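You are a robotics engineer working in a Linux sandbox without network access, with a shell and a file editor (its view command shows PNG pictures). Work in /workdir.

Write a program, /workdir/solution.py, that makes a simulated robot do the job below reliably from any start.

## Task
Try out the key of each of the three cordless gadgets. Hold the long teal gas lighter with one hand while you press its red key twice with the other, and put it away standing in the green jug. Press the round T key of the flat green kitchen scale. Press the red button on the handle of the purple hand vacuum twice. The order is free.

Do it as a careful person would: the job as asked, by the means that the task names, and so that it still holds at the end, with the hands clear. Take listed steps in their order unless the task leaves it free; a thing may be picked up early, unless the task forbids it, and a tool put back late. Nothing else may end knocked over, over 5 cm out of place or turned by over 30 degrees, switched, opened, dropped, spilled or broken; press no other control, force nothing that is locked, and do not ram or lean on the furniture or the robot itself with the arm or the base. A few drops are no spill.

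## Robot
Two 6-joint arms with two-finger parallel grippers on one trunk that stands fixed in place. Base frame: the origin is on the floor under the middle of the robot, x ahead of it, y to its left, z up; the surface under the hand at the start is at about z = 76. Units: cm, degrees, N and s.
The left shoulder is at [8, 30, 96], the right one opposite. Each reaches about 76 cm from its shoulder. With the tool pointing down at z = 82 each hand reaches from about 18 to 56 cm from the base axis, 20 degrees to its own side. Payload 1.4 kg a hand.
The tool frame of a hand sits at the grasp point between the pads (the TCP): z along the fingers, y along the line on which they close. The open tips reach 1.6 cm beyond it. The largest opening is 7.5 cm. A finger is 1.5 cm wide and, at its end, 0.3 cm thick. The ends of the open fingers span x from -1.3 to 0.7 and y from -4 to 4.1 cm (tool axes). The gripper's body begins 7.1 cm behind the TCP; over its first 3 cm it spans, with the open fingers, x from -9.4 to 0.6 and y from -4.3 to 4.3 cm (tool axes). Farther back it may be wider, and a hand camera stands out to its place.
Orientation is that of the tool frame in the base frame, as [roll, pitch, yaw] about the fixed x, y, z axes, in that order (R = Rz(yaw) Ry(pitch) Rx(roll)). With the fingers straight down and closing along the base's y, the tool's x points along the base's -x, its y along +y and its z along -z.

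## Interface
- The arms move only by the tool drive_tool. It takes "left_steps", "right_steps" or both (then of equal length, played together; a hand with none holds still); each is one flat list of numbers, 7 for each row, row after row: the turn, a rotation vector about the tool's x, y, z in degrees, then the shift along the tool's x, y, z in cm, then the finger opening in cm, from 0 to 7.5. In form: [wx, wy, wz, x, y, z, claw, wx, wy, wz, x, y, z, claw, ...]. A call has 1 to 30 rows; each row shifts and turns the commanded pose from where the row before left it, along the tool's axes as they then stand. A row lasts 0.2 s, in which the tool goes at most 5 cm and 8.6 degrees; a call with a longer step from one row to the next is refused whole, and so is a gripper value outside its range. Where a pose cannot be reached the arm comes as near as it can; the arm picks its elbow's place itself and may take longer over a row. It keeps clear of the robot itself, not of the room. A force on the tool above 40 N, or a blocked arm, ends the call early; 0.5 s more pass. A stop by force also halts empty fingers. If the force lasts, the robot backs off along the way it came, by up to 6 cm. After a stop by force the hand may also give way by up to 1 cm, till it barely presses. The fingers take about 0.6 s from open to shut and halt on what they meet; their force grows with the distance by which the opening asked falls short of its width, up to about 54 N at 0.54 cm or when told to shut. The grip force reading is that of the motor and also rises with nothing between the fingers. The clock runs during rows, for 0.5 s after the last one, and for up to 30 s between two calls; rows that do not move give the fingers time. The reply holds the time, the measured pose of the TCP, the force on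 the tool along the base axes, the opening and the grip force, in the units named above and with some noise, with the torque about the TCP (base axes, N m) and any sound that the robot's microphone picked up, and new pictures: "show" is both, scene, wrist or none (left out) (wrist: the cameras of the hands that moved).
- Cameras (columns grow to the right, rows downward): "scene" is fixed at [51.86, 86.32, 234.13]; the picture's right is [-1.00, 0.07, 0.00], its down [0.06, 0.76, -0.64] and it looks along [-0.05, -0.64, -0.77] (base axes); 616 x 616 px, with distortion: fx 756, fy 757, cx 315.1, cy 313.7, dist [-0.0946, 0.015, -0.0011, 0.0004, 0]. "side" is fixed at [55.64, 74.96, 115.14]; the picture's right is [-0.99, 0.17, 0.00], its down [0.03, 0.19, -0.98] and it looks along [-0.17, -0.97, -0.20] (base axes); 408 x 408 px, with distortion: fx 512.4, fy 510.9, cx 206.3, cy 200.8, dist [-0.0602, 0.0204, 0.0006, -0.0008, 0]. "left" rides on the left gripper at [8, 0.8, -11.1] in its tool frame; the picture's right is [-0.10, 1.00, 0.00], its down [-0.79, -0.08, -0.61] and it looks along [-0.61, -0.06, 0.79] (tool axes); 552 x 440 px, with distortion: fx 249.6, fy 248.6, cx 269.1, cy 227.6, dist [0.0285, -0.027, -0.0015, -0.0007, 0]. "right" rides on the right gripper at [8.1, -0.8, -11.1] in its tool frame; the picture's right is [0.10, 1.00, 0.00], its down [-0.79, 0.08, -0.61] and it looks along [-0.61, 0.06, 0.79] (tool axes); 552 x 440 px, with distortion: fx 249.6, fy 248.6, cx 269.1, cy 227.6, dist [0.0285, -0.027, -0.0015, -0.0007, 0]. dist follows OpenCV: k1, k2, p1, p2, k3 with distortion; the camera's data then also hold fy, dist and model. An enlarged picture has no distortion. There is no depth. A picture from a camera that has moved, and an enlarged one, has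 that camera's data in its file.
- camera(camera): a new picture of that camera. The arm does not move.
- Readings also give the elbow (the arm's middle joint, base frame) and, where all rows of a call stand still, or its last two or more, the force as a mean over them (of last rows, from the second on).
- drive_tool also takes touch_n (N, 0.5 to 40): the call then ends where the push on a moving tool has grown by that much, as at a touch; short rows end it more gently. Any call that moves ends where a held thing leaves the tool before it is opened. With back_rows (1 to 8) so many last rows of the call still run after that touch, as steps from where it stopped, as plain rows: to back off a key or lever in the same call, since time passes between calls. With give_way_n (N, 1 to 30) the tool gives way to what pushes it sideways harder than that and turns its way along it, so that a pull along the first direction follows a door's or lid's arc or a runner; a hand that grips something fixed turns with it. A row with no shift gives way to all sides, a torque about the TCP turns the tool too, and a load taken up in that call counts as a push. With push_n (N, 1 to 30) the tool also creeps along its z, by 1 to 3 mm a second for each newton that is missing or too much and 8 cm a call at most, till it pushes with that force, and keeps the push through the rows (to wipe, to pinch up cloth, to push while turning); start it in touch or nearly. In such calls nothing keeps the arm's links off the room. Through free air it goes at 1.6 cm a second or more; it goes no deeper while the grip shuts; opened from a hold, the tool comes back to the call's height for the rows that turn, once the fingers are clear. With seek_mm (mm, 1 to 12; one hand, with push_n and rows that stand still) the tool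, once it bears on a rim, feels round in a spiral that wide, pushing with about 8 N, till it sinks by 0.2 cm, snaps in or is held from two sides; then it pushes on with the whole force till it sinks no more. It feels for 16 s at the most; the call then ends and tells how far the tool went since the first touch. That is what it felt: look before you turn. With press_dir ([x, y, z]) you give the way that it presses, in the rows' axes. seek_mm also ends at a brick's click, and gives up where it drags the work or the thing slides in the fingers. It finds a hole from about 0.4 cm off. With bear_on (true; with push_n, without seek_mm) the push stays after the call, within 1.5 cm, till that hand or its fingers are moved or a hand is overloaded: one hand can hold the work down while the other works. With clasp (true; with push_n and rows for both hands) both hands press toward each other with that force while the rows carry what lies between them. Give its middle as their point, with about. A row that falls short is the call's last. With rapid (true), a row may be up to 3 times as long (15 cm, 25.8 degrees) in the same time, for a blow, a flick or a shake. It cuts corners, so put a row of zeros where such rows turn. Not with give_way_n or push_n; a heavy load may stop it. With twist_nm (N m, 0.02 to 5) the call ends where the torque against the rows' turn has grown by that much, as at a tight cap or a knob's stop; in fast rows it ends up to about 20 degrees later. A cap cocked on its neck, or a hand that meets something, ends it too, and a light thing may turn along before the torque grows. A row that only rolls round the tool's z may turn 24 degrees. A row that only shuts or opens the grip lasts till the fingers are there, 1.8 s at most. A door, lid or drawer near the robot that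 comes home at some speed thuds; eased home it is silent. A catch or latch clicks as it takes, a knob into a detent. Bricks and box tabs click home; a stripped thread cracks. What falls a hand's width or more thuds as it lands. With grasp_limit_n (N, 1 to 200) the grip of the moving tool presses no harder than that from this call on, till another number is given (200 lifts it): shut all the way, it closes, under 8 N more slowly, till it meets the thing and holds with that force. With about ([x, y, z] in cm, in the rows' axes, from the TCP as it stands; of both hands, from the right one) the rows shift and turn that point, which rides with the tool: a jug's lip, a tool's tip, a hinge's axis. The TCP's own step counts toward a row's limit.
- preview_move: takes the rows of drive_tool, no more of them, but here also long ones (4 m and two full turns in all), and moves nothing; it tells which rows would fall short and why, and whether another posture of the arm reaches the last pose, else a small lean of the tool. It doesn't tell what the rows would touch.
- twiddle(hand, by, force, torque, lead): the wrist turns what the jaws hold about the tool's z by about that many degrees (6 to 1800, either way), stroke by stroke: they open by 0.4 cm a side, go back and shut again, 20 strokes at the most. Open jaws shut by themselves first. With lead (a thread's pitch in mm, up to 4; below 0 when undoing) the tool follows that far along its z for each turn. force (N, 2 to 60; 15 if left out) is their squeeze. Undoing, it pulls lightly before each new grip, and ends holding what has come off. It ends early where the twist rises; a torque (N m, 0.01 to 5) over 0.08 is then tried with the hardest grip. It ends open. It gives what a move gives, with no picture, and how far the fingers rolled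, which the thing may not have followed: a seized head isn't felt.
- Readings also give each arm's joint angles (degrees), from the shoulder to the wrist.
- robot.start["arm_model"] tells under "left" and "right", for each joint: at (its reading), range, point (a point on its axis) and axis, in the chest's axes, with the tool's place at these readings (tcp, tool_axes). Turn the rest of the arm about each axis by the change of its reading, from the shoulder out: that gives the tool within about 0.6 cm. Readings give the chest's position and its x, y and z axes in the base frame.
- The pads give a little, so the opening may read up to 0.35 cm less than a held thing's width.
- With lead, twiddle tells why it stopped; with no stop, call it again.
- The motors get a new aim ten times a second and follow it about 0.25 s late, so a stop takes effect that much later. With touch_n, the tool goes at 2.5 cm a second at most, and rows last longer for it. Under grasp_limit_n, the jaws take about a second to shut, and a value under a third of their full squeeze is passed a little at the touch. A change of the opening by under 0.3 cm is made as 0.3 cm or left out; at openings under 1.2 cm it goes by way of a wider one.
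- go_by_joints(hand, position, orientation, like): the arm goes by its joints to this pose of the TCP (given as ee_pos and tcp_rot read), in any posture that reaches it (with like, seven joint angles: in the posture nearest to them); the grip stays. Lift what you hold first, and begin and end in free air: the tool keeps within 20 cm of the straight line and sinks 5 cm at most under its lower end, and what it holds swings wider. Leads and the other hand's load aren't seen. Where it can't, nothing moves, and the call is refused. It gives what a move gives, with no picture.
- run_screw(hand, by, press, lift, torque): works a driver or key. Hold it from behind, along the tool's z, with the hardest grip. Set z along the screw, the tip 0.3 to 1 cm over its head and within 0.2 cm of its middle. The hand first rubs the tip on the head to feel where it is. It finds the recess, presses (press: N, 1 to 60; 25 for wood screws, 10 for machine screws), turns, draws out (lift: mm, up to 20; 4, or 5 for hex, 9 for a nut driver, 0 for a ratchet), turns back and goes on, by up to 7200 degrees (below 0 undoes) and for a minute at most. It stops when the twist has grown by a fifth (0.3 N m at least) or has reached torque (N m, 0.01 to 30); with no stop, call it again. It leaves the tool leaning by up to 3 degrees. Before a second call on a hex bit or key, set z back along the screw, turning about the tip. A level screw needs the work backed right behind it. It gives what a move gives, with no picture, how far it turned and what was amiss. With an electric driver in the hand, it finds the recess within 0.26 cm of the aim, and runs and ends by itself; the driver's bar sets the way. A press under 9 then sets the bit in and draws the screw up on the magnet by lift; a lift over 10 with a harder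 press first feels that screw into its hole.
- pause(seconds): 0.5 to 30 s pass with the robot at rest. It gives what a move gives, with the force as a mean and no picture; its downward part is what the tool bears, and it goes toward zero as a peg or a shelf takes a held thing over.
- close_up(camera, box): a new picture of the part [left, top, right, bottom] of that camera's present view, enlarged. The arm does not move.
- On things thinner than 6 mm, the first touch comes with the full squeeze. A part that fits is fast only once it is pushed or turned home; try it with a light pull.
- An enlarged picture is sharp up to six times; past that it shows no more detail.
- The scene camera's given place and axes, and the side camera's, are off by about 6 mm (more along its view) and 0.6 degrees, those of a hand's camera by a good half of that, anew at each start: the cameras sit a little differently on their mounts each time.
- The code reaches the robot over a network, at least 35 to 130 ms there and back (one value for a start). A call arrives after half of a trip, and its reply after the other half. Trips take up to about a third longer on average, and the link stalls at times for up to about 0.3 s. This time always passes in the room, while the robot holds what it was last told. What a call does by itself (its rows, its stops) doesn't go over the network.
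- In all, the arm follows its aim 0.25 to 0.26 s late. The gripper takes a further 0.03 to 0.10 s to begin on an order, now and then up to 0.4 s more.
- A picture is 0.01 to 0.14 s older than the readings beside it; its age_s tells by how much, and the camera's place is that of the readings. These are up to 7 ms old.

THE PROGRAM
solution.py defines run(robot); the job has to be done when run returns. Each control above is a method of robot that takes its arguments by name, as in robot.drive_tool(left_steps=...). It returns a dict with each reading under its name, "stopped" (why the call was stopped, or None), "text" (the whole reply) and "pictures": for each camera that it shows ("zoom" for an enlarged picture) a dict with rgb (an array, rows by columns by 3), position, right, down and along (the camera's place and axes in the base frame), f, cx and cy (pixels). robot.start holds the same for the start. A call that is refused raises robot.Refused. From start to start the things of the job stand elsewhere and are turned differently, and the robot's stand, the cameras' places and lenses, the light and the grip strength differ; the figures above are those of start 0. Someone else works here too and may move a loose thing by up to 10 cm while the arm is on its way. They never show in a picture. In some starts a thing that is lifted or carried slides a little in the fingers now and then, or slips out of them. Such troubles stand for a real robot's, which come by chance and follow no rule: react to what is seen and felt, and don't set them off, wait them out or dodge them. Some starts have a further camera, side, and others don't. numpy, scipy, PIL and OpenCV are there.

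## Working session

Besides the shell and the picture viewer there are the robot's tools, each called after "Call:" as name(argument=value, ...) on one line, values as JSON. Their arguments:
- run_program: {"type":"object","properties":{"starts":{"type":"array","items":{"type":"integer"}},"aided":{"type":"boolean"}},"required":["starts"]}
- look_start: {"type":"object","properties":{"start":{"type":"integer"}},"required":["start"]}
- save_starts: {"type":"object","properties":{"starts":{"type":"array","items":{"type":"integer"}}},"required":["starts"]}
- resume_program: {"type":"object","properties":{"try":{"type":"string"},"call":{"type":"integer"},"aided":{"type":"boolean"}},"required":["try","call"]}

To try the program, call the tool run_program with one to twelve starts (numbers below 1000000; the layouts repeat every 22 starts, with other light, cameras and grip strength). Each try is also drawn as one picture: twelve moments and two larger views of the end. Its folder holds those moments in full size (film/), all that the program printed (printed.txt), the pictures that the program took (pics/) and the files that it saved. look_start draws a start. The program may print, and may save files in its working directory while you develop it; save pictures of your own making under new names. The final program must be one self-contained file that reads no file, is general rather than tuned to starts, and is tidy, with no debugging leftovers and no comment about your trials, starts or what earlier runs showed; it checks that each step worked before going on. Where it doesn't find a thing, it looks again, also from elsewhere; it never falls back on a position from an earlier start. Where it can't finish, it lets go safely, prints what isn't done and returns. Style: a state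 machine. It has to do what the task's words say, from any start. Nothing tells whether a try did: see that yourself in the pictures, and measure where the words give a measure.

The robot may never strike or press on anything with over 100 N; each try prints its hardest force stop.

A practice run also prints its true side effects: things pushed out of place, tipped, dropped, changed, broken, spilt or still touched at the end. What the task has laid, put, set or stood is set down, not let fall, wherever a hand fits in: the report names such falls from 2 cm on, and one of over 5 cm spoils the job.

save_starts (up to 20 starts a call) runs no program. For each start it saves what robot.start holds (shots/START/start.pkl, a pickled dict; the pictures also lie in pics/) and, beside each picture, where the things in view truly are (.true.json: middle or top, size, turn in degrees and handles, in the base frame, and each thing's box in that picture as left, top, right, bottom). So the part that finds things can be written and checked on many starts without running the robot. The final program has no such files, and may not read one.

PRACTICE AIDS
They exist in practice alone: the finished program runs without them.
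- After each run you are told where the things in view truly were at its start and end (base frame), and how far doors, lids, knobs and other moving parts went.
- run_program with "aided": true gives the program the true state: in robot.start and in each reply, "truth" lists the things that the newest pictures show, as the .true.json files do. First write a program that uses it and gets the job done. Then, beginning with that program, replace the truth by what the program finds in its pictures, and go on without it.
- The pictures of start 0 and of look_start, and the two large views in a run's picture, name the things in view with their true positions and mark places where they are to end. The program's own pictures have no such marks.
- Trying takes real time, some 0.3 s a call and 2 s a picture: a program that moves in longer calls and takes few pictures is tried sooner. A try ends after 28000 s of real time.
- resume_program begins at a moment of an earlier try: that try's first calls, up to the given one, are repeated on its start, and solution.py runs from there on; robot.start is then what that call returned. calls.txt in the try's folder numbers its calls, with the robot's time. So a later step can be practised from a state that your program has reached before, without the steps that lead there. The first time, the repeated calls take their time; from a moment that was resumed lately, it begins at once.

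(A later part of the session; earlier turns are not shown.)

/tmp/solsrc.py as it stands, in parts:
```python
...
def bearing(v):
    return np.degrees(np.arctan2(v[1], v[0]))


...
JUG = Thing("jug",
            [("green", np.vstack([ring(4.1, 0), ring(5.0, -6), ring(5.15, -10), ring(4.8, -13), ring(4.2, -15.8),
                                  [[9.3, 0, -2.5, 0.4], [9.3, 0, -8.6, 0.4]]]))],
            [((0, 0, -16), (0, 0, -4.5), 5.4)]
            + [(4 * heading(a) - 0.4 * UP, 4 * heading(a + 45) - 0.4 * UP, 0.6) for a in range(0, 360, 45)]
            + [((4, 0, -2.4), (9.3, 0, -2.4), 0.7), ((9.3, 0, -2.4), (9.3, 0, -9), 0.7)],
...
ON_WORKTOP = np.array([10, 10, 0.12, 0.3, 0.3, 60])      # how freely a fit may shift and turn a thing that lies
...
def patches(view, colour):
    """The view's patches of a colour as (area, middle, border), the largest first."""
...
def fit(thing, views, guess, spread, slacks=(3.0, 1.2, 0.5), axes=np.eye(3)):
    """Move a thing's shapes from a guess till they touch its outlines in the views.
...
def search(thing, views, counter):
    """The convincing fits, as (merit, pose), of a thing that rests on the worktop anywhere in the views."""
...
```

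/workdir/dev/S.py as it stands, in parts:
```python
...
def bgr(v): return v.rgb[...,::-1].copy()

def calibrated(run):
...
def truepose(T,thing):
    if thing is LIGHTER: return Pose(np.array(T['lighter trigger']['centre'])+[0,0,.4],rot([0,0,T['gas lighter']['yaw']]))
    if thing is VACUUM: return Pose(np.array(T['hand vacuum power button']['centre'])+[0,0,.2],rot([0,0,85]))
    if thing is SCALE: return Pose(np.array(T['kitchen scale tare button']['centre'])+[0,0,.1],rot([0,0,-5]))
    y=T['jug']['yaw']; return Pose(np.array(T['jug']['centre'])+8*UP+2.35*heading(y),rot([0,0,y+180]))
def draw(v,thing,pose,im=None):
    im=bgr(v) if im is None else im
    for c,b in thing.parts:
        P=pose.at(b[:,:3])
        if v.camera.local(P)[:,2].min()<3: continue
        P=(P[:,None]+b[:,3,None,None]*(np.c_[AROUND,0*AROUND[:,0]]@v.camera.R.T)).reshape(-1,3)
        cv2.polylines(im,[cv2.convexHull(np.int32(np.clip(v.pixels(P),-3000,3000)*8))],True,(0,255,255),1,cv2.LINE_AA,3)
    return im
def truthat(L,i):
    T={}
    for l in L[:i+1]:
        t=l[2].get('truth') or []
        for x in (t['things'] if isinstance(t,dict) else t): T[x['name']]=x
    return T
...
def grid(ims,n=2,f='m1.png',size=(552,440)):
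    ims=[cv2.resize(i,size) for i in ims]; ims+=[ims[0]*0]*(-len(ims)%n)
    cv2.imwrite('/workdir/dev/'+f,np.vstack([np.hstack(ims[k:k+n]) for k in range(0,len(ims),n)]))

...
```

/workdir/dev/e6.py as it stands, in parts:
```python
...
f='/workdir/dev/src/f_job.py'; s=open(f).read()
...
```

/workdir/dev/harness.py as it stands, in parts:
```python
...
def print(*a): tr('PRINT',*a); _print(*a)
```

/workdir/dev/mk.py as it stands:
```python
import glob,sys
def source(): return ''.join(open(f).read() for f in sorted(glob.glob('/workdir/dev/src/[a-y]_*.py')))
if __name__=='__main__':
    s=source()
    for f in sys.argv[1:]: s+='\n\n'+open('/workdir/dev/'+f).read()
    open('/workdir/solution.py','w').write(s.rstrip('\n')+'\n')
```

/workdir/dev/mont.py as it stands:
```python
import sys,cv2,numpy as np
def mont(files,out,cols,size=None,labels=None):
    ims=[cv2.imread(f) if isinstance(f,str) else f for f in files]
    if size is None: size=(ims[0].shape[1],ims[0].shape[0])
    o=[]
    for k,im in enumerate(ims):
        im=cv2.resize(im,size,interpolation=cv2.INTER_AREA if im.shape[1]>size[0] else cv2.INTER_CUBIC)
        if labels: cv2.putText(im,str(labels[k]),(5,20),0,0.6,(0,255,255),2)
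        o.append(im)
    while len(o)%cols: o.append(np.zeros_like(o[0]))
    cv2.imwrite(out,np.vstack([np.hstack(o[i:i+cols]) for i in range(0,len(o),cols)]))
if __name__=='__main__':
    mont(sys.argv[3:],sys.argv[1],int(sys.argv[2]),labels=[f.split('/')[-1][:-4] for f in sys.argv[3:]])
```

Call:
run_program(starts=[41,49,43,44,55], aided=true)

```text
start 41: the program ran to its end; ended at 279 s after 185 calls; force stops 0; side effects: none; picture: runs/025_start41/film.png
truly, at the start (base frame, cm): gas lighter middle [47.9, -14.6, 77.5], turned 83.0 degrees; lighter trigger middle [47.4, -18.6, 79.4], slid to -0.0 (shut 0.0, open 0.4); jug middle [57.0, -53.4, 84.0], turned 105.0 degrees; kitchen scale tare button middle [42.5, 2.6, 77.4], slid to -0.0 (shut 0.0, open 0.2); hand vacuum power button middle [61.3, -24.9, 91.2], slid to -0.0 (shut 0.0, open 0.2); hand vacuum middle [62.0, -16.9, 83.6], turned -95.0 degrees; capsule lid middle [54.0, 38.3, 100.1], turned to -0.0 degrees (shut 0.0, open 100.0); coffee machine middle [60.7, 37.7, 87.6], turned -95.0 degrees; kitchen scale middle [49.0, 6.0, 76.6], turned -95.0 degrees; water tank middle [70.7, 36.7, 86.7], turned -95.0 degrees; toaster cancel button middle [58.1, 61.1, 79.8], slid to -0.0 (shut 0.0, open 0.2); coffee machine cord middle [71.4, 27.6, 77.4]; sixth sideboard door middle [41.5, -17.4, 46.5], turned to 0.0 degrees (shut 0.0, open 95.0)
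truly, at the end (base frame, cm): gas lighter middle [56.2, -51.6, 88.0], turned -26.0 degrees; lighter trigger middle [53.4, -50.4, 91.2], slid to -0.0 (shut 0.0, open 0.4); jug middle [57.0, -53.4, 84.0], turned 105.0 degrees; kitchen scale tare button middle [42.5, 2.6, 77.4], slid to -0.0 (shut 0.0, open 0.2); hand vacuum power button middle [61.3, -24.9, 91.2], slid to -0.0 (shut 0.0, open 0.2); capsule lid middle [54.0, 38.3, 100.1], turned to -0.0 degrees (shut 0.0, open 100.0); hand vacuum middle [62.0, -16.9, 83.6], turned -95.0 degrees; coffee machine middle [60.7, 37.7, 87.6], turned -95.0 degrees; coffee key middle [63.1, 33.9, 96.5], slid to -0.0 (shut 0.0, open 0.4); kitchen scale middle [49.0, 6.0, 76.6], turned -95.0 degrees
truly, parts that move: lighter trigger slides from 0 (shut) to 4 (open) mm: -0 at the start, -0 to 3.3 on the way, -0 at the end; kitchen scale tare button slides from 0 (shut) to 2 (open) mm: -0 at the start, -0 to -0 on the way, -0 at the end; hand vacuum power button slides from 0 (shut) to 2 (open) mm: -0 at the start, -0 to -0 on the way, -0 at the end; capsule lid turns from 0 (shut) to 100 (open) degrees: -0 at the start, -0 to -0 on the way, -0 at the end; toaster cancel button slides from 0 (shut) to 2 (open) mm: -0 at the start, -0 to -0 on the way, -0 at the end; sixth sideboard door turns from 0 (shut) to 95 (open) degrees: 0 at the start, 0 to 0 on the way, 0 at the end; coffee key slides from 0 (shut) to 4 (open) mm: -0 at the start, -0 to -0 on the way, -0 at the end; fifth sideboard door turns from 0 (shut) to 95 (open) degrees: 0 at the start, 0 to 0 on the way, 0 at the end
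pick_up: a move ended early: stopped in row 4 (right hand): the held thing left the tool; the commanded pose is now the measured one

start 49: the program ran to its end; ended at 243 s after 140 calls; force stops 0; side effects: none; picture: runs/025_start49/film.png
truly, at the start (base frame, cm): gas lighter middle [51.7, -31.9, 77.5], turned -69.0 degrees; lighter trigger middle [50.2, -28.2, 79.4], slid to -0.0 (shut 0.0, open 0.4); jug middle [49.0, -55.8, 84.0], turned 60.0 degrees; kitchen scale tare button middle [47.5, -2.2, 77.4], slid to -0.0 (shut 0.0, open 0.2); hand vacuum power button middle [66.3, -29.7, 91.2], slid to -0.0 (shut 0.0, open 0.2); capsule lid middle [59.0, 33.3, 100.1], turned to -0.0 degrees (shut 0.0, open 100.0); coffee machine middle [65.7, 32.7, 87.6], turned -95.0 degrees; right larder door middle [4.5, -83.7, 99.4], turned to 0.0 degrees (shut 0.0, open 88.0); kitchen scale middle [54.0, 1.2, 76.6], turned -95.0 degrees; toaster cancel button middle [63.1, 56.1, 79.8], slid to -0.0 (shut 0.0, open 0.2); water tank middle [75.7, 31.7, 86.7], turned -95.0 degrees; coffee machine cord middle [76.4, 22.6, 77.4]; toaster browning dial middle [69.0, 55.1, 79.8], turned to 100.0 degrees (shut 0.0, open 250.0); coffee machine plug middle [81.0, 17.7, 86.0], turned -98.0 degrees
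truly, at the end (base frame, cm): gas lighter middle [50.1, -53.8, 88.0], turned -28.0 degrees; lighter trigger middle [47.4, -52.3, 91.2], slid to -0.0 (shut 0.0, open 0.4); jug middle [49.0, -55.8, 84.0], turned 60.0 degrees; kitchen scale tare button middle [47.5, -2.2, 77.4], slid to -0.0 (shut 0.0, open 0.2); hand vacuum power button middle [66.3, -29.7, 91.2], slid to -0.0 (shut 0.0, open 0.2); capsule lid middle [59.0, 33.3, 100.1], turned to -0.0 degrees (shut 0.0, open 100.0); coffee key middle [68.1, 28.9, 96.5], slid to -0.0 (shut 0.0, open 0.4); coffee machine middle [65.7, 32.7, 87.6], turned -95.0 degrees; hand vacuum middle [67.0, -21.7, 83.6], turned -95.0 degrees; kitchen scale middle [54.0, 1.2, 76.6], turned -95.0 degrees; water tank middle [75.7, 31.7, 86.7], turned -95.0 degrees
truly, parts that move: lighter trigger slides from 0 (shut) to 4 (open) mm: -0 at the start, -0 to 3.3 on the way, -0 at the end; kitchen scale tare button slides from 0 (shut) to 2 (open) mm: -0 at the start, -0 to -0 on the way, -0 at the end; hand vacuum power button slides from 0 (shut) to 2 (open) mm: -0 at the start, -0 to -0 on the way, -0 at the end; capsule lid turns from 0 (shut) to 100 (open) degrees: -0 at the start, -0 to -0 on the way, -0 at the end; right larder door turns from 0 (shut) to 88 (open) degrees: 0 at the start, 0 to 0 on the way, 0 at the end; toaster cancel button slides from 0 (shut) to 2 (open) mm: -0 at the start, -0 to -0 on the way, -0 at the end; toaster browning dial turns from 0 (shut) to 250 (open) degrees: 100 at the start, 100 to 100 on the way, 100 at the end; coffee key slides from 0 (shut) to 4 (open) mm: -0 at the start, -0 to -0 on the way, -0 at the end
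try_lighter: dropped for the test

start 43: the program ran to its end; ended at 173 s after 107 calls; force stops 0; side effects: none; picture: runs/025_start43/film.png
truly, at the start (base frame, cm): gas lighter middle [47.7, -23.6, 77.5], turned 87.0 degrees; lighter trigger middle [47.5, -27.6, 79.4], slid to -0.0 (shut 0.0, open 0.4); jug middle [55.5, -54.7, 84.0], turned -66.0 degrees; kitchen scale tare button middle [47.5, 3.4, 77.4], slid to -0.0 (shut 0.0, open 0.2); hand vacuum power button middle [66.3, -24.1, 91.2], slid to -0.0 (shut 0.0, open 0.2); capsule lid middle [59.0, 38.3, 100.1], turned to -0.0 degrees (shut 0.0, open 100.0); coffee machine middle [65.7, 37.7, 87.6], turned -95.0 degrees; kitchen scale middle [54.0, 6.8, 76.6], turned -95.0 degrees; hand vacuum middle [67.0, -16.1, 83.6], turned -95.0 degrees; water tank middle [75.7, 36.7, 86.7], turned -95.0 degrees; cup middle [52.9, -47.1, 58.5], turned -95.0 degrees; coffee machine cord middle [76.4, 27.6, 77.4]; toaster cancel button middle [63.1, 61.1, 79.8], slid to -0.0 (shut 0.0, open 0.2); coffee machine plug middle [81.0, 22.7, 86.0], turned -98.0 degrees; toaster browning dial middle [69.0, 60.1, 79.8], turned to 100.0 degrees (shut 0.0, open 250.0); sixth sideboard door middle [46.5, -17.4, 46.5], turned to 0.0 degrees (shut 0.0, open 95.0)
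truly, at the end (base frame, cm): gas lighter middle [55.8, -56.7, 88.3], turned -34.0 degrees; lighter trigger middle [53.5, -55.3, 91.8], slid to -0.0 (shut 0.0, open 0.4); jug middle [55.5, -54.7, 84.0], turned -66.0 degrees; kitchen scale tare button middle [47.5, 3.4, 77.4], slid to -0.0 (shut 0.0, open 0.2); hand vacuum power button middle [66.3, -24.1, 91.2], slid to -0.0 (shut 0.0, open 0.2); capsule lid middle [59.0, 38.3, 100.1], turned to -0.0 degrees (shut 0.0, open 100.0); coffee key middle [68.1, 33.9, 96.5], slid to -0.0 (shut 0.0, open 0.4); coffee machine middle [65.7, 37.7, 87.6], turned -95.0 degrees; kitchen scale middle [54.0, 6.8, 76.6], turned -95.0 degrees; hand vacuum middle [67.0, -16.1, 83.6], turned -95.0 degrees; water tank middle [75.7, 36.7, 86.7], turned -95.0 degrees
truly, parts that move: lighter trigger slides from 0 (shut) to 4 (open) mm: -0 at the start, -0 to -0 on the way, -0 at the end; kitchen scale tare button slides from 0 (shut) to 2 (open) mm: -0 at the start, -0 to -0 on the way, -0 at the end; hand vacuum power button slides from 0 (shut) to 2 (open) mm: -0 at the start, -0 to -0 on the way, -0 at the end; capsule lid turns from 0 (shut) to 100 (open) degrees: -0 at the start, -0 to -0 on the way, -0 at the end; toaster cancel button slides from 0 (shut) to 2 (open) mm: -0 at the start, -0 to -0 on the way, -0 at the end; toaster browning dial turns from 0 (shut) to 250 (open) degrees: 100 at the start, 100 to 100 on the way, 100 at the end; sixth sideboard door turns from 0 (shut) to 95 (open) degrees: 0 at the start, 0 to 0 on the way, 0 at the end; coffee key slides from 0 (shut) to 4 (open) mm: -0 at the start, -0 to -0 on the way, -0 at the end
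stow: the jug is not where it was

start 44: the program ran to its end; ended at 337 s after 178 calls; force stops 0; side effects: none; picture: runs/025_start44/film.png
truly, at the start (base frame, cm): gas lighter middle [51.7, -24.2, 77.5], turned 107.0 degrees; lighter trigger middle [52.9, -28.0, 79.4], slid to -0.0 (shut 0.0, open 0.4); jug middle [62.3, -54.8, 84.0], turned 72.0 degrees; kitchen scale tare button middle [47.5, 1.9, 77.4], slid to -0.0 (shut 0.0, open 0.2); hand vacuum power button middle [66.3, -25.6, 91.2], slid to -0.0 (shut 0.0, open 0.2); capsule lid middle [59.0, 38.3, 100.1], turned to -0.0 degrees (shut 0.0, open 100.0); coffee machine middle [65.7, 37.7, 87.6], turned -95.0 degrees; hand vacuum middle [67.0, -17.6, 83.6], turned -95.0 degrees; coffee key middle [68.1, 33.9, 96.5], slid to -0.0 (shut 0.0, open 0.4); kitchen scale middle [54.0, 5.3, 76.6], turned -95.0 degrees; water tank middle [75.7, 36.7, 86.7], turned -95.0 degrees; coffee machine cord middle [76.4, 27.6, 77.4]; toaster cancel button middle [63.1, 61.1, 79.8], slid to -0.0 (shut 0.0, open 0.2); coffee machine plug middle [81.0, 22.7, 86.0], turned -98.0 degrees; toaster browning dial middle [69.0, 60.1, 79.8], turned to 100.0 degrees (shut 0.0, open 250.0); sixth sideboard door middle [46.5, -17.4, 46.5], turned to 0.0 degrees (shut 0.0, open 95.0)
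truly, at the end (base frame, cm): gas lighter middle [48.7, -51.8, 77.5], turned -95.0 degrees; lighter trigger middle [49.1, -47.8, 79.4], slid to -0.0 (shut 0.0, open 0.4); jug middle [62.3, -54.8, 84.0], turned 72.0 degrees; kitchen scale tare button middle [47.5, 1.9, 77.4], slid to -0.0 (shut 0.0, open 0.2); hand vacuum power button middle [66.3, -25.6, 91.2], slid to -0.0 (shut 0.0, open 0.2); capsule lid middle [59.0, 38.3, 100.1], turned to -0.0 degrees (shut 0.0, open 100.0); coffee key middle [68.1, 33.9, 96.5], slid to -0.0 (shut 0.0, open 0.4); coffee machine middle [65.7, 37.7, 87.6], turned -95.0 degrees; hand vacuum middle [67.0, -17.6, 83.6], turned -95.0 degrees; kitchen scale middle [54.0, 5.3, 76.6], turned -95.0 degrees; water tank middle [75.7, 36.7, 86.7], turned -95.0 degrees
truly, parts that move: lighter trigger slides from 0 (shut) to 4 (open) mm: -0 at the start, -0 to -0 on the way, -0 at the end; kitchen scale tare button slides from 0 (shut) to 2 (open) mm: -0 at the start, -0 to -0 on the way, -0 at the end; hand vacuum power button slides from 0 (shut) to 2 (open) mm: -0 at the start, -0 to -0 on the way, -0 at the end; capsule lid turns from 0 (shut) to 100 (open) degrees: -0 at the start, -0 to -0 on the way, -0 at the end; coffee key slides from 0 (shut) to 4 (open) mm: -0 at the start, -0 to -0 on the way, -0 at the end; toaster cancel button slides from 0 (shut) to 2 (open) mm: -0 at the start, -0 to -0 on the way, -0 at the end; toaster browning dial turns from 0 (shut) to 250 (open) degrees: 100 at the start, 100 to 100 on the way, 100 at the end; sixth sideboard door turns from 0 (shut) to 95 (open) degrees: 0 at the start, 0 to 0 on the way, 0 at the end
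stow: the jug is not where it was
stow: the jug is not where it was
stow: the jug is not where it was
stow: the jug is not where it was
stow: the jug is not where it was
stow: the jug is not where it was
Not done: the lighter is not standing in the jug.

start 55: the program ran to its end; ended at 384 s after 223 calls; force stops 0; side effects: none; picture: runs/025_start55/film.png
truly, at the start (base frame, cm): gas lighter middle [52.8, -23.4, 77.5], turned 91.0 degrees; lighter trigger middle [52.9, -27.4, 79.4], slid to -0.0 (shut 0.0, open 0.4); jug middle [55.3, -51.0, 84.0], turned 64.0 degrees; kitchen scale tare button middle [47.5, 2.4, 77.4], slid to -0.0 (shut 0.0, open 0.2); hand vacuum power button middle [66.3, -25.1, 91.2], slid to -0.0 (shut 0.0, open 0.2); capsule lid middle [59.0, 38.3, 100.1], turned to -0.0 degrees (shut 0.0, open 100.0); coffee machine middle [65.7, 37.7, 87.6], turned -95.0 degrees; hand vacuum middle [67.0, -17.1, 83.6], turned -95.0 degrees; coffee key middle [68.1, 33.9, 96.5], slid to -0.0 (shut 0.0, open 0.4); kitchen scale middle [54.0, 5.8, 76.6], turned -95.0 degrees; water tank middle [75.7, 36.7, 86.7], turned -95.0 degrees; coffee machine cord middle [76.4, 27.6, 77.4]; toaster cancel button middle [63.1, 61.1, 79.8], slid to -0.0 (shut 0.0, open 0.2); coffee machine plug middle [81.0, 22.7, 86.0], turned -98.0 degrees; toaster browning dial middle [69.0, 60.1, 79.8], turned to 100.0 degrees (shut 0.0, open 250.0); sixth sideboard door middle [46.5, -17.4, 46.5], turned to 0.0 degrees (shut 0.0, open 95.0)
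truly, at the end (base frame, cm): gas lighter middle [56.1, -49.1, 88.0], turned -21.0 degrees; lighter trigger middle [53.2, -47.9, 91.2], slid to -0.0 (shut 0.0, open 0.4); jug middle [55.3, -51.0, 84.0], turned 64.0 degrees; kitchen scale tare button middle [47.5, 2.4, 77.4], slid to -0.0 (shut 0.0, open 0.2); hand vacuum power button middle [66.3, -25.1, 91.2], slid to -0.0 (shut 0.0, open 0.2); capsule lid middle [59.0, 38.3, 100.1], turned to -0.0 degrees (shut 0.0, open 100.0); coffee key middle [68.1, 33.9, 96.5], slid to -0.0 (shut 0.0, open 0.4); coffee machine middle [65.7, 37.7, 87.6], turned -95.0 degrees; hand vacuum middle [67.0, -17.1, 83.6], turned -95.0 degrees; kitchen scale middle [54.0, 5.8, 76.6], turned -95.0 degrees; water tank middle [75.7, 36.7, 86.7], turned -95.0 degrees
truly, parts that move: lighter trigger slides from 0 (shut) to 4 (open) mm: -0 at the start, -0 to 4 on the way, -0 at the end; kitchen scale tare button slides from 0 (shut) to 2 (open) mm: -0 at the start, -0 to -0 on the way, -0 at the end; hand vacuum power button slides from 0 (shut) to 2 (open) mm: -0 at the start, -0 to -0 on the way, -0 at the end; capsule lid turns from 0 (shut) to 100 (open) degrees: -0 at the start, -0 to -0 on the way, -0 at the end; coffee key slides from 0 (shut) to 4 (open) mm: -0 at the start, -0 to -0 on the way, -0 at the end; toaster cancel button slides from 0 (shut) to 2 (open) mm: -0 at the start, -0 to -0 on the way, -0 at the end; toaster browning dial turns from 0 (shut) to 250 (open) degrees: 100 at the start, 100 to 100 on the way, 100 at the end; sixth sideboard door turns from 0 (shut) to 95 (open) degrees: 0 at the start, 0 to 0 on the way, 0 at the end
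try_lighter: dropped for the test
```

```bash
cd /workdir/dev; export OMP_NUM_THREADS=1 OPENBLAS_NUM_THREADS=1; echo "### 44"; sed -n '/== stow/,$p' /workdir/runs/025_start44/trace.txt | cut -c1-200 | head -50; echo "### 43"; sed -n '/== stow/,$p' /workdir/runs/025_start43/trace.txt | cut -c1-200 | grep -v "fit lighter" | head -20;  echo "### 41"; sed -n '/== pick_up/,$p' /workdir/runs/025_start41/trace.txt | cut -c1-200 | grep -v " jug" | head -24; for s in 49 55; do echo "### $s";  sed -n '/dropped/,$p' /workdir/runs/025_start$s/trace.txt | cut -c1-200 | grep -E "==|at lighter|grip|push|click'" | head -24; done
```

```text
### 44
[83] == stow t=127
[90]     fit jug 1 [[8, 20]]
[90]   at jug [ 62.52 -52.    92.19] yaw 131 up [0. 0. 1.] | err [-0.51  0.56  0.19] true -108.0
[95]     fit jug 1 [[10, 15]]
[95]   at jug [ 63.21 -57.44  92.15] yaw 126 up [-0.  0.  1.] | err [ 0.18 -4.88  0.15] true -108.0
[95] PRINT stow: the jug is not where it was
[95] == recover t=160
[96] == stow t=162
[103]     fit jug 1 [[3, 7]]
[103]     fit jug 1 [[3, 6]]
[108]     fit jug 1 [[12, 16]]
[108]   at jug [ 63.23 -57.39  92.14] yaw 128 up [-0.  0.  1.] | err [ 0.2  -4.82  0.14] true -108.0
[108] PRINT stow: the jug is not where it was
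[108] == recover t=190
[109] == stow t=192
[116]     fit jug 1 [[3, 8]]
[116]     fit jug 1 [[4, 6]]
[121]     fit jug 1 [[13, 16]]
[121]   at jug [ 63.03 -57.31  92.14] yaw 129 up [-0.  0.  1.] | err [ 0.01 -4.74  0.14] true -108.0
[121] PRINT stow: the jug is not where it was
[121] == recover t=220
[122] == stow t=222
[129]     fit jug 1 [[3, 7]]
[129]     fit jug 1 [[3, 6]]
[134]     fit jug 1 [[12, 16]]
[134]   at jug [ 63.24 -57.    92.14] yaw 131 up [-0.  0.  1.] | err [ 0.22 -4.43  0.14] true -108.0
[134] PRINT stow: the jug is not where it was
[134] == recover t=250
[135] == stow t=252
[142]     fit jug 1 [[2, 6]]
[145]     fit lighter 1 [[12, 12], [24, 24]]
[145]     fit lighter 1 [[12, 14], [24, 24]]
[145]     fit lighter 1 [[12, 12], [24, 24]]
[145]   hold [ 2.7  -0.04  0.11] [  0.62 -31.83   0.07] gap 2.32 lighter [ 58.89 -54.58 111.09] yaw -22 up [-0.88  0.45 -0.17] | err [ 0.45 -0.16  0.14] true (-19.0, 98)
[149]     fit jug 1 [[2, 6]]
[149]     fit jug 1 [[2, 4]]
[155]     fit jug 1 [[11, 16]]
[155]   at jug [ 63.18 -56.91  92.16] yaw 133 up [-0.  0.  1.] | err [ 0.15 -4.34  0.16] true -108.0
[155] PRINT stow: the jug is not where it was
[155] == recover t=285
[156] == stow t=287
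[163]     fit jug 1 [[4, 6]]
[163]     fit jug 1 [[4, 6]]
[168]     fit jug 1 [[10, 16]]
[168]   at jug [ 63.32 -56.91  92.16] yaw 132 up [-0.  0.  1.] | err [ 0.29 -4.34  0.16] true -108.0
[168] PRINT stow: the jug is not where it was
[168] == recover t=314
[169] == finish t=316
[172]     fit lighter 1 [[12, 12], [24, 24]]
[172]   hold [ 2.89 -0.05 -0.03] [ -1.23 -31.94   1.06] gap 2.32 lighter [ 49.14 -47.8   83.91] yaw -96 up [ 0.03 -0.02  1.  ] | err [ 0.13 -0.21 -0.19] true (-95.0, 1)
### 43
[52] == stow t=75
[60]     fit jug 1 [[12, 12]]
[60]   at jug [ 56.64 -57.19  92.17] yaw 111 up [-0.   -0.01  1.  ] | err [ 0.19 -0.34  0.17] true 114.0
[64]     fit jug 1 [[17, 17]]
[64]   at jug [ 56.24 -57.11  91.99] yaw 112 up [ 0.   -0.01  1.  ] | err [-0.22 -0.27 -0.01] true 114.0
[64] PRINT stow: the jug is not where it was
[64] == recover t=108
[65] == stow t=109
[72]     fit jug 1 [[16, 16]]
[75]   hold [ 2.82  0.01 -0.07] [ -0.37 -25.68  -0.28] gap 2.33 lighter [ 52.04 -54.51 110.92] yaw -26 up [-0.86  0.48 -0.16] | err [ 0.58 -0.21  0.28] true (-24.0, 98)
[79]     fit jug 1 [[16, 16]]
[82]   hold [ 2.85 -0.02 -0.09] [ -0.56 -25.83  -0.38] gap 2.33 lighter [ 51.73 -54.64 109.73] yaw -30 up [-0.87  0.48 -0.12] | err [ 0.47 -0.34  0.18] true (-27.0, 96)
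[90]     fit jug 1 [[16, 16]]
[93]   hold [2.81 0.   0.04] [ -0.65 -24.61   0.2 ] gap 2.33 lighter [ 53.58 -55.68  96.5 ] yaw -23 up [-0.87  0.48 -0.1 ] | err [ 0.53 -0.37  0.24] true (-27.0, 96)
[102] == verify t=159
[105] == finish t=164
### 41
[34] == pick_up t=46
[41]     fit lighter 1 [[24, 24], [24, 24]]
[41]   at lighter [ 47.61 -18.51  79.97] yaw 84 up [ 0. -0.  1.] | err [0.21 0.09 0.17] true (83.0, 0)
[41]   grip Grip(lean=0, slant=0, side=-1, back=-6.5, play=2.2)
[46]     fit lighter 1 [[12, 12], [24, 24]]
[46]   at lighter [ 47.22 -18.46  79.94] yaw 86 up [ 0. -0.  1.] | err [-0.18  0.14  0.14] true (83.0, 0)
[56]   ! stopped in row 4 (right hand): the held thing left the tool; the commanded pose is now the measured one ['stopped in row 4 (right hand): the held thing left the tool; the commanded pose is no
[56] PRINT pick_up: a move ended early: stopped in row 4 (right hand): the held thing left the tool; the commanded pose is now the measured one
[56] == recover t=79
[57] == pick_up t=81
[65]     fit lighter 1 [[24, 24], [24, 24]]
[65]   at lighter [ 47.74 -18.26  79.96] yaw 87 up [0. 0. 1.] | err [0.14 0.14 0.16] true (87.0, 0)
[65]   grip Grip(lean=0, slant=0, side=-1, back=-6.5, play=2.2)
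[70]     fit lighter 1 [[12, 12], [24, 24]]
[70]   at lighter [ 47.32 -18.3   79.93] yaw 90 up [ 0. -0.  1.] | err [-0.28  0.1   0.13] true (87.0, 0)
[80]     fit lighter 1 [[12, 12], [24, 24]]
[80]   hold [ 6.58 -0.02 -1.53] [ -2.11   1.6  178.76] gap 0.88 lighter [ 47.47 -18.19  84.01] yaw 91 up [ 0.01 -0.03  1.  ] | err [-0.13  0.11 -0.09] true (90.0, 0)
[80] == shift t=113
[83]     fit lighter 1 [[12, 12], [24, 24]]
[83]   hold [ 6.53 -0.05 -1.54] [ -3.39   2.   178.13] gap 0.88 lighter [ 46.39 -18.15  83.78] yaw 85 up [ 0.01 -0.02  1.  ] | err [-0.21  0.14 -0.12] true (83.0, 2)
[87]   at lighter [ 46.46 -18.    79.93] yaw 85 up [0. 0. 1.] | err [-0.34  0.1   0.13] true (80.0, 0)
[88] == pick_up t=126
[96]     fit lighter 1 [[24, 24], [24, 24]]
[96]   at lighter [ 47.12 -17.9   79.93] yaw 80 up [ 0. -0.  1.] | err [0.32 0.2  0.13] true (80.0, 0)
### 49
[60] == recover t=98
[61] == try_lighter t=100
[80]    push 13 give 0.58 ('0.42', array([36., 58., 56., 21., 70.,  5.]), array([  7.,  39., 123., -38.,  71.,  99.]))
[81]   ! None ['heard: click']
[83] == try_lighter t=151
[93]    push 13 give 0.58 ('0.41', array([36., 60., 53., 22., 69.,  5.]), array([  7.,  39., 123., -37.,  71.,  99.]))
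[94]   ! None ['heard: click']
[96] == stow t=171
[134] == verify t=227
[137] == finish t=233
### 55
[91] == recover t=156
[92] == pick_up t=157
[100]   at lighter [ 59.71 -17.54  79.99] yaw -107 up [ 0. -0.  1.] | err [0.11 0.16 0.19] true (-109.0, 0)
[100]   grip Grip(lean=0, slant=20, side=-1, back=-6.5, play=2.2)
[105]   at lighter [ 59.59 -17.75  79.94] yaw -111 up [ 0. -0.  1.] | err [-0.01 -0.05  0.14] true (-109.0, 0)
[114] == shift t=192
[121]   at lighter [ 50.37 -20.    79.92] yaw -80 up [0. 0. 1.] | err [ 0.07 -0.1   0.12] true (-79.0, 0)
[122] == pick_up t=208
[129]   at lighter [ 50.36 -19.8   80.03] yaw -79 up [ 0. -0.  1.] | err [0.06 0.1  0.23] true (-79.0, 0)
[129]   grip Grip(lean=30, slant=0, side=1, back=2.5, play=2.2)
[134]   at lighter [ 49.9  -19.85  79.81] yaw -79 up [0. 0. 1.] | err [-0.4   0.05  0.01] true (-79.0, 0)
[145] == try_lighter t=243
[163]    push 13 give 0.52 ('0.47', array([35., 58., 59., 17., 64.,  0.]), array([  9.,  39., 122., -34.,  76.,  99.]))
[164]   ! None ['heard: click']
[166] == try_lighter t=295
[176]    push 13 give 0.51 ('0.48', array([35., 60., 56., 19., 62., -0.]), array([  9.,  39., 123., -34.,  76.,  99.]))
[177]   ! None ['heard: click']
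[179] == stow t=314
[218] == verify t=372
[221] == finish t=374
```

```bash
cd /workdir/dev; export OMP_NUM_THREADS=1 OPENBLAS_NUM_THREADS=1; sed -n '1,/== stow/p' /workdir/runs/025_start44/trace.txt | grep -i jug | cut -c1-160; cat > t35.py <<'E'
from S import *
run='025_start44'; L,arms,V,z=calibrated(run); print(sorted(V))
ims=[]
for i in (36,90,95,103,108,121):
    if i not in V: continue
    T=truthat(L,i); im=bgr(V[i]); tp=truepose(T,JUG)
    F=sorted(search(JUG,[V[i]],z),key=lambda f:-f[0]); print(i,V[i].arm.hand,'truth fit',fit(JUG,[V[i]],tp,ON_WORKTOP)[1],[(m,(p.p-tp.p).round(1)[:2],round(bearing(p.R[:,0]))) for m,p in F])
    for a,c,b in patches(V[i],'green')[:4]: cv2.polylines(im,[b.reshape(-1,1,2)],True,(255,0,255),1)
    im=draw(V[i],JUG,tp,im)
    cv2.putText(im,str(i),(5,20),0,.7,(255,255,255),2); ims.append(im)
grid(ims,3,size=(460,367))
E
python3 t35.py
```

```text
[0] scenario jugy
[31]   at jug [ 62.56 -52.48  91.99] yaw -101 up [-0. -0.  1.] | err [-0.47  0.08 -0.01] true -108.0
[36]     fit jug 1 [[15, 21]]
[36]   at jug [ 62.98 -52.68  92.1 ] yaw -98 up [-0. -0.  1.] | err [-0.04 -0.11  0.1 ] true -108.0
[65]     fit jug 1 [[10, 10]]
[65]   at jug [ 62.83 -53.01  92.14] yaw -102 up [-0. -0.  1.] | err [-0.2  -0.45  0.14] true -108.0
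[83]   at jug [ 63.83 -47.01  92.14] yaw -102 up [-0. -0.  1.] | err [0.8  5.55 0.14] true -108.0
[4, 6, 9, 11, 14, 16, 19, 21, 24, 26, 29, 31, 36, 39, 44, 53, 56, 65, 68, 73, 83, 89, 90, 95, 102, 103, 108, 115, 116, 121, 128, 129, 134, 141, 142, 143, 145, 148, 149, 155, 162, 163, 168, 172]
36 right truth fit [[14. 20.]] [(np.float64(12.0), array([ 0. , -0.1]), -62), (np.float64(12.0), array([ 0. , -0.1]), -84), (np.float64(11.0), array([ 0. , -0.1]), -73), (np.float64(11.0), array([-0. , -0.1]), -76), (np.float64(7.5), array([-0.1, -0.1]), -174)]
90 left truth fit [[18. 19.]] [(np.float64(15.5), array([-0.5,  0.6]), 131), (np.float64(15.5), array([-0.8,  0.7]), -45), (np.float64(13.0), array([-0.5,  0.6]), 85), (np.float64(12.5), array([-0.8,  0.7]), -41), (np.float64(12.5), array([-0.5,  0.6]), 134), (np.float64(10.0), array([-0.5,  0.6]), -58), (np.float64(9.0), array([-0.4,  0.5]), -167), (np.float64(7.0), array([-2.2,  6.7]), 95)]
95 right truth fit [[10. 11.]] [(np.float64(9.0), array([0.1, 0.2]), -108), (np.float64(7.5), array([-0.4, -4.1]), 87), (np.float64(7.5), array([ 0.8, -5.2]), 136), (np.float64(7.0), array([-0.4, -4. ]), 87)]
103 left truth fit [[7. 7.]] []
108 right truth fit [[16. 16.]] [(np.float64(17.0), array([-0.2, -0. ]), -105), (np.float64(7.0), array([ 0.7, -4.4]), 132), (np.float64(7.0), array([ 0.6, -4.4]), 132)]
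121 right truth fit [[16. 16.]] [(np.float64(16.0), array([-0.1, -0.1]), -105), (np.float64(16.0), array([-0.1, -0.1]), -105), (np.float64(7.0), array([ 0.6, -4.4]), 133), (np.float64(7.0), array([ 0.6, -4.4]), 133)]
```

View /workdir/dev/m1.png

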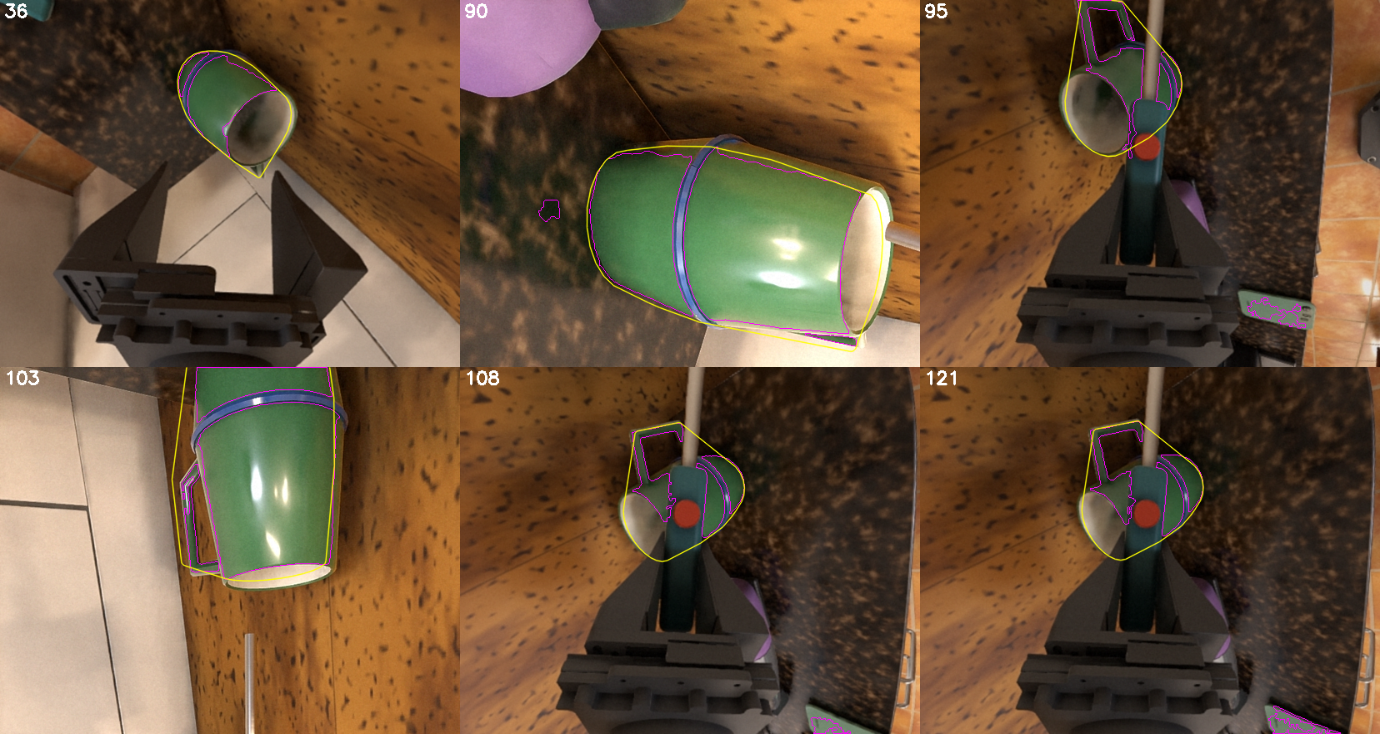

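```bash
cd /workdir/dev; ls; wc -l src/*.py; cat mk.py; cat t35.py
```

```text
S.py
ba.py
ba11.pkl
ba21.pkl
ba8.pkl
brief.py
e1.py
e2.py
e3.py
e4.py
e5.py
e6.py
e7.py
ed.py
err0.py
fitm.py
harness.py
ik1.py
ik2.py
ik3.py
lay.py
lib0.py
m1.png
m2.png
meas.py
mk.py
mkscen.py
mont.py
runs
sag.py
sag2.py
sag3.py
scen.py
scen_.py
shots
sim.py
simr.py
sph.py
src
src_011
src_022
stiff.py
summ.py
t1.py
t10.py
t11.py
t12.py
t13.py
t14.py
t15.py
t16.py
t17.py
t18.py
t19.py
t2.py
t20.py
t21.py
t22.py
t23.py
t24.py
t25.py
t26.py
t27.py
t28.py
t29.py
t3.py
t30.py
t31.py
t32.py
t33.py
t34.py
t35.py
t4.py
t5.py
t6.py
t7.py
t8.py
t9.py
tcal.py
v.py
x1.py
x2.py
x3.py
x4.py
   90 src/a_geom.py
  146 src/b_arm.py
  179 src/c_view.py
  174 src/d_things.py
  159 src/e_rig.py
  637 src/f_job.py
 1385 total
import glob,sys
def source(): return ''.join(open(f).read() for f in sorted(glob.glob('/workdir/dev/src/[a-y]_*.py')))
if __name__=='__main__':
    s=source()
    for f in sys.argv[1:]: s+='\n\n'+open('/workdir/dev/'+f).read()
    open('/workdir/solution.py','w').write(s.rstrip('\n')+'\n')
from S import *
run='025_start44'; L,arms,V,z=calibrated(run); print(sorted(V))
ims=[]
for i in (36,90,95,103,108,121):
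    if i not in V: continue
    T=truthat(L,i); im=bgr(V[i]); tp=truepose(T,JUG)
    F=sorted(search(JUG,[V[i]],z),key=lambda f:-f[0]); print(i,V[i].arm.hand,'truth fit',fit(JUG,[V[i]],tp,ON_WORKTOP)[1],[(m,(p.p-tp.p).round(1)[:2],round(bearing(p.R[:,0]))) for m,p in F])
    for a,c,b in patches(V[i],'green')[:4]: cv2.polylines(im,[b.reshape(-1,1,2)],True,(255,0,255),1)
    im=draw(V[i],JUG,tp,im)
    cv2.putText(im,str(i),(5,20),0,.7,(255,255,255),2); ims.append(im)
grid(ims,3,size=(460,367))
```

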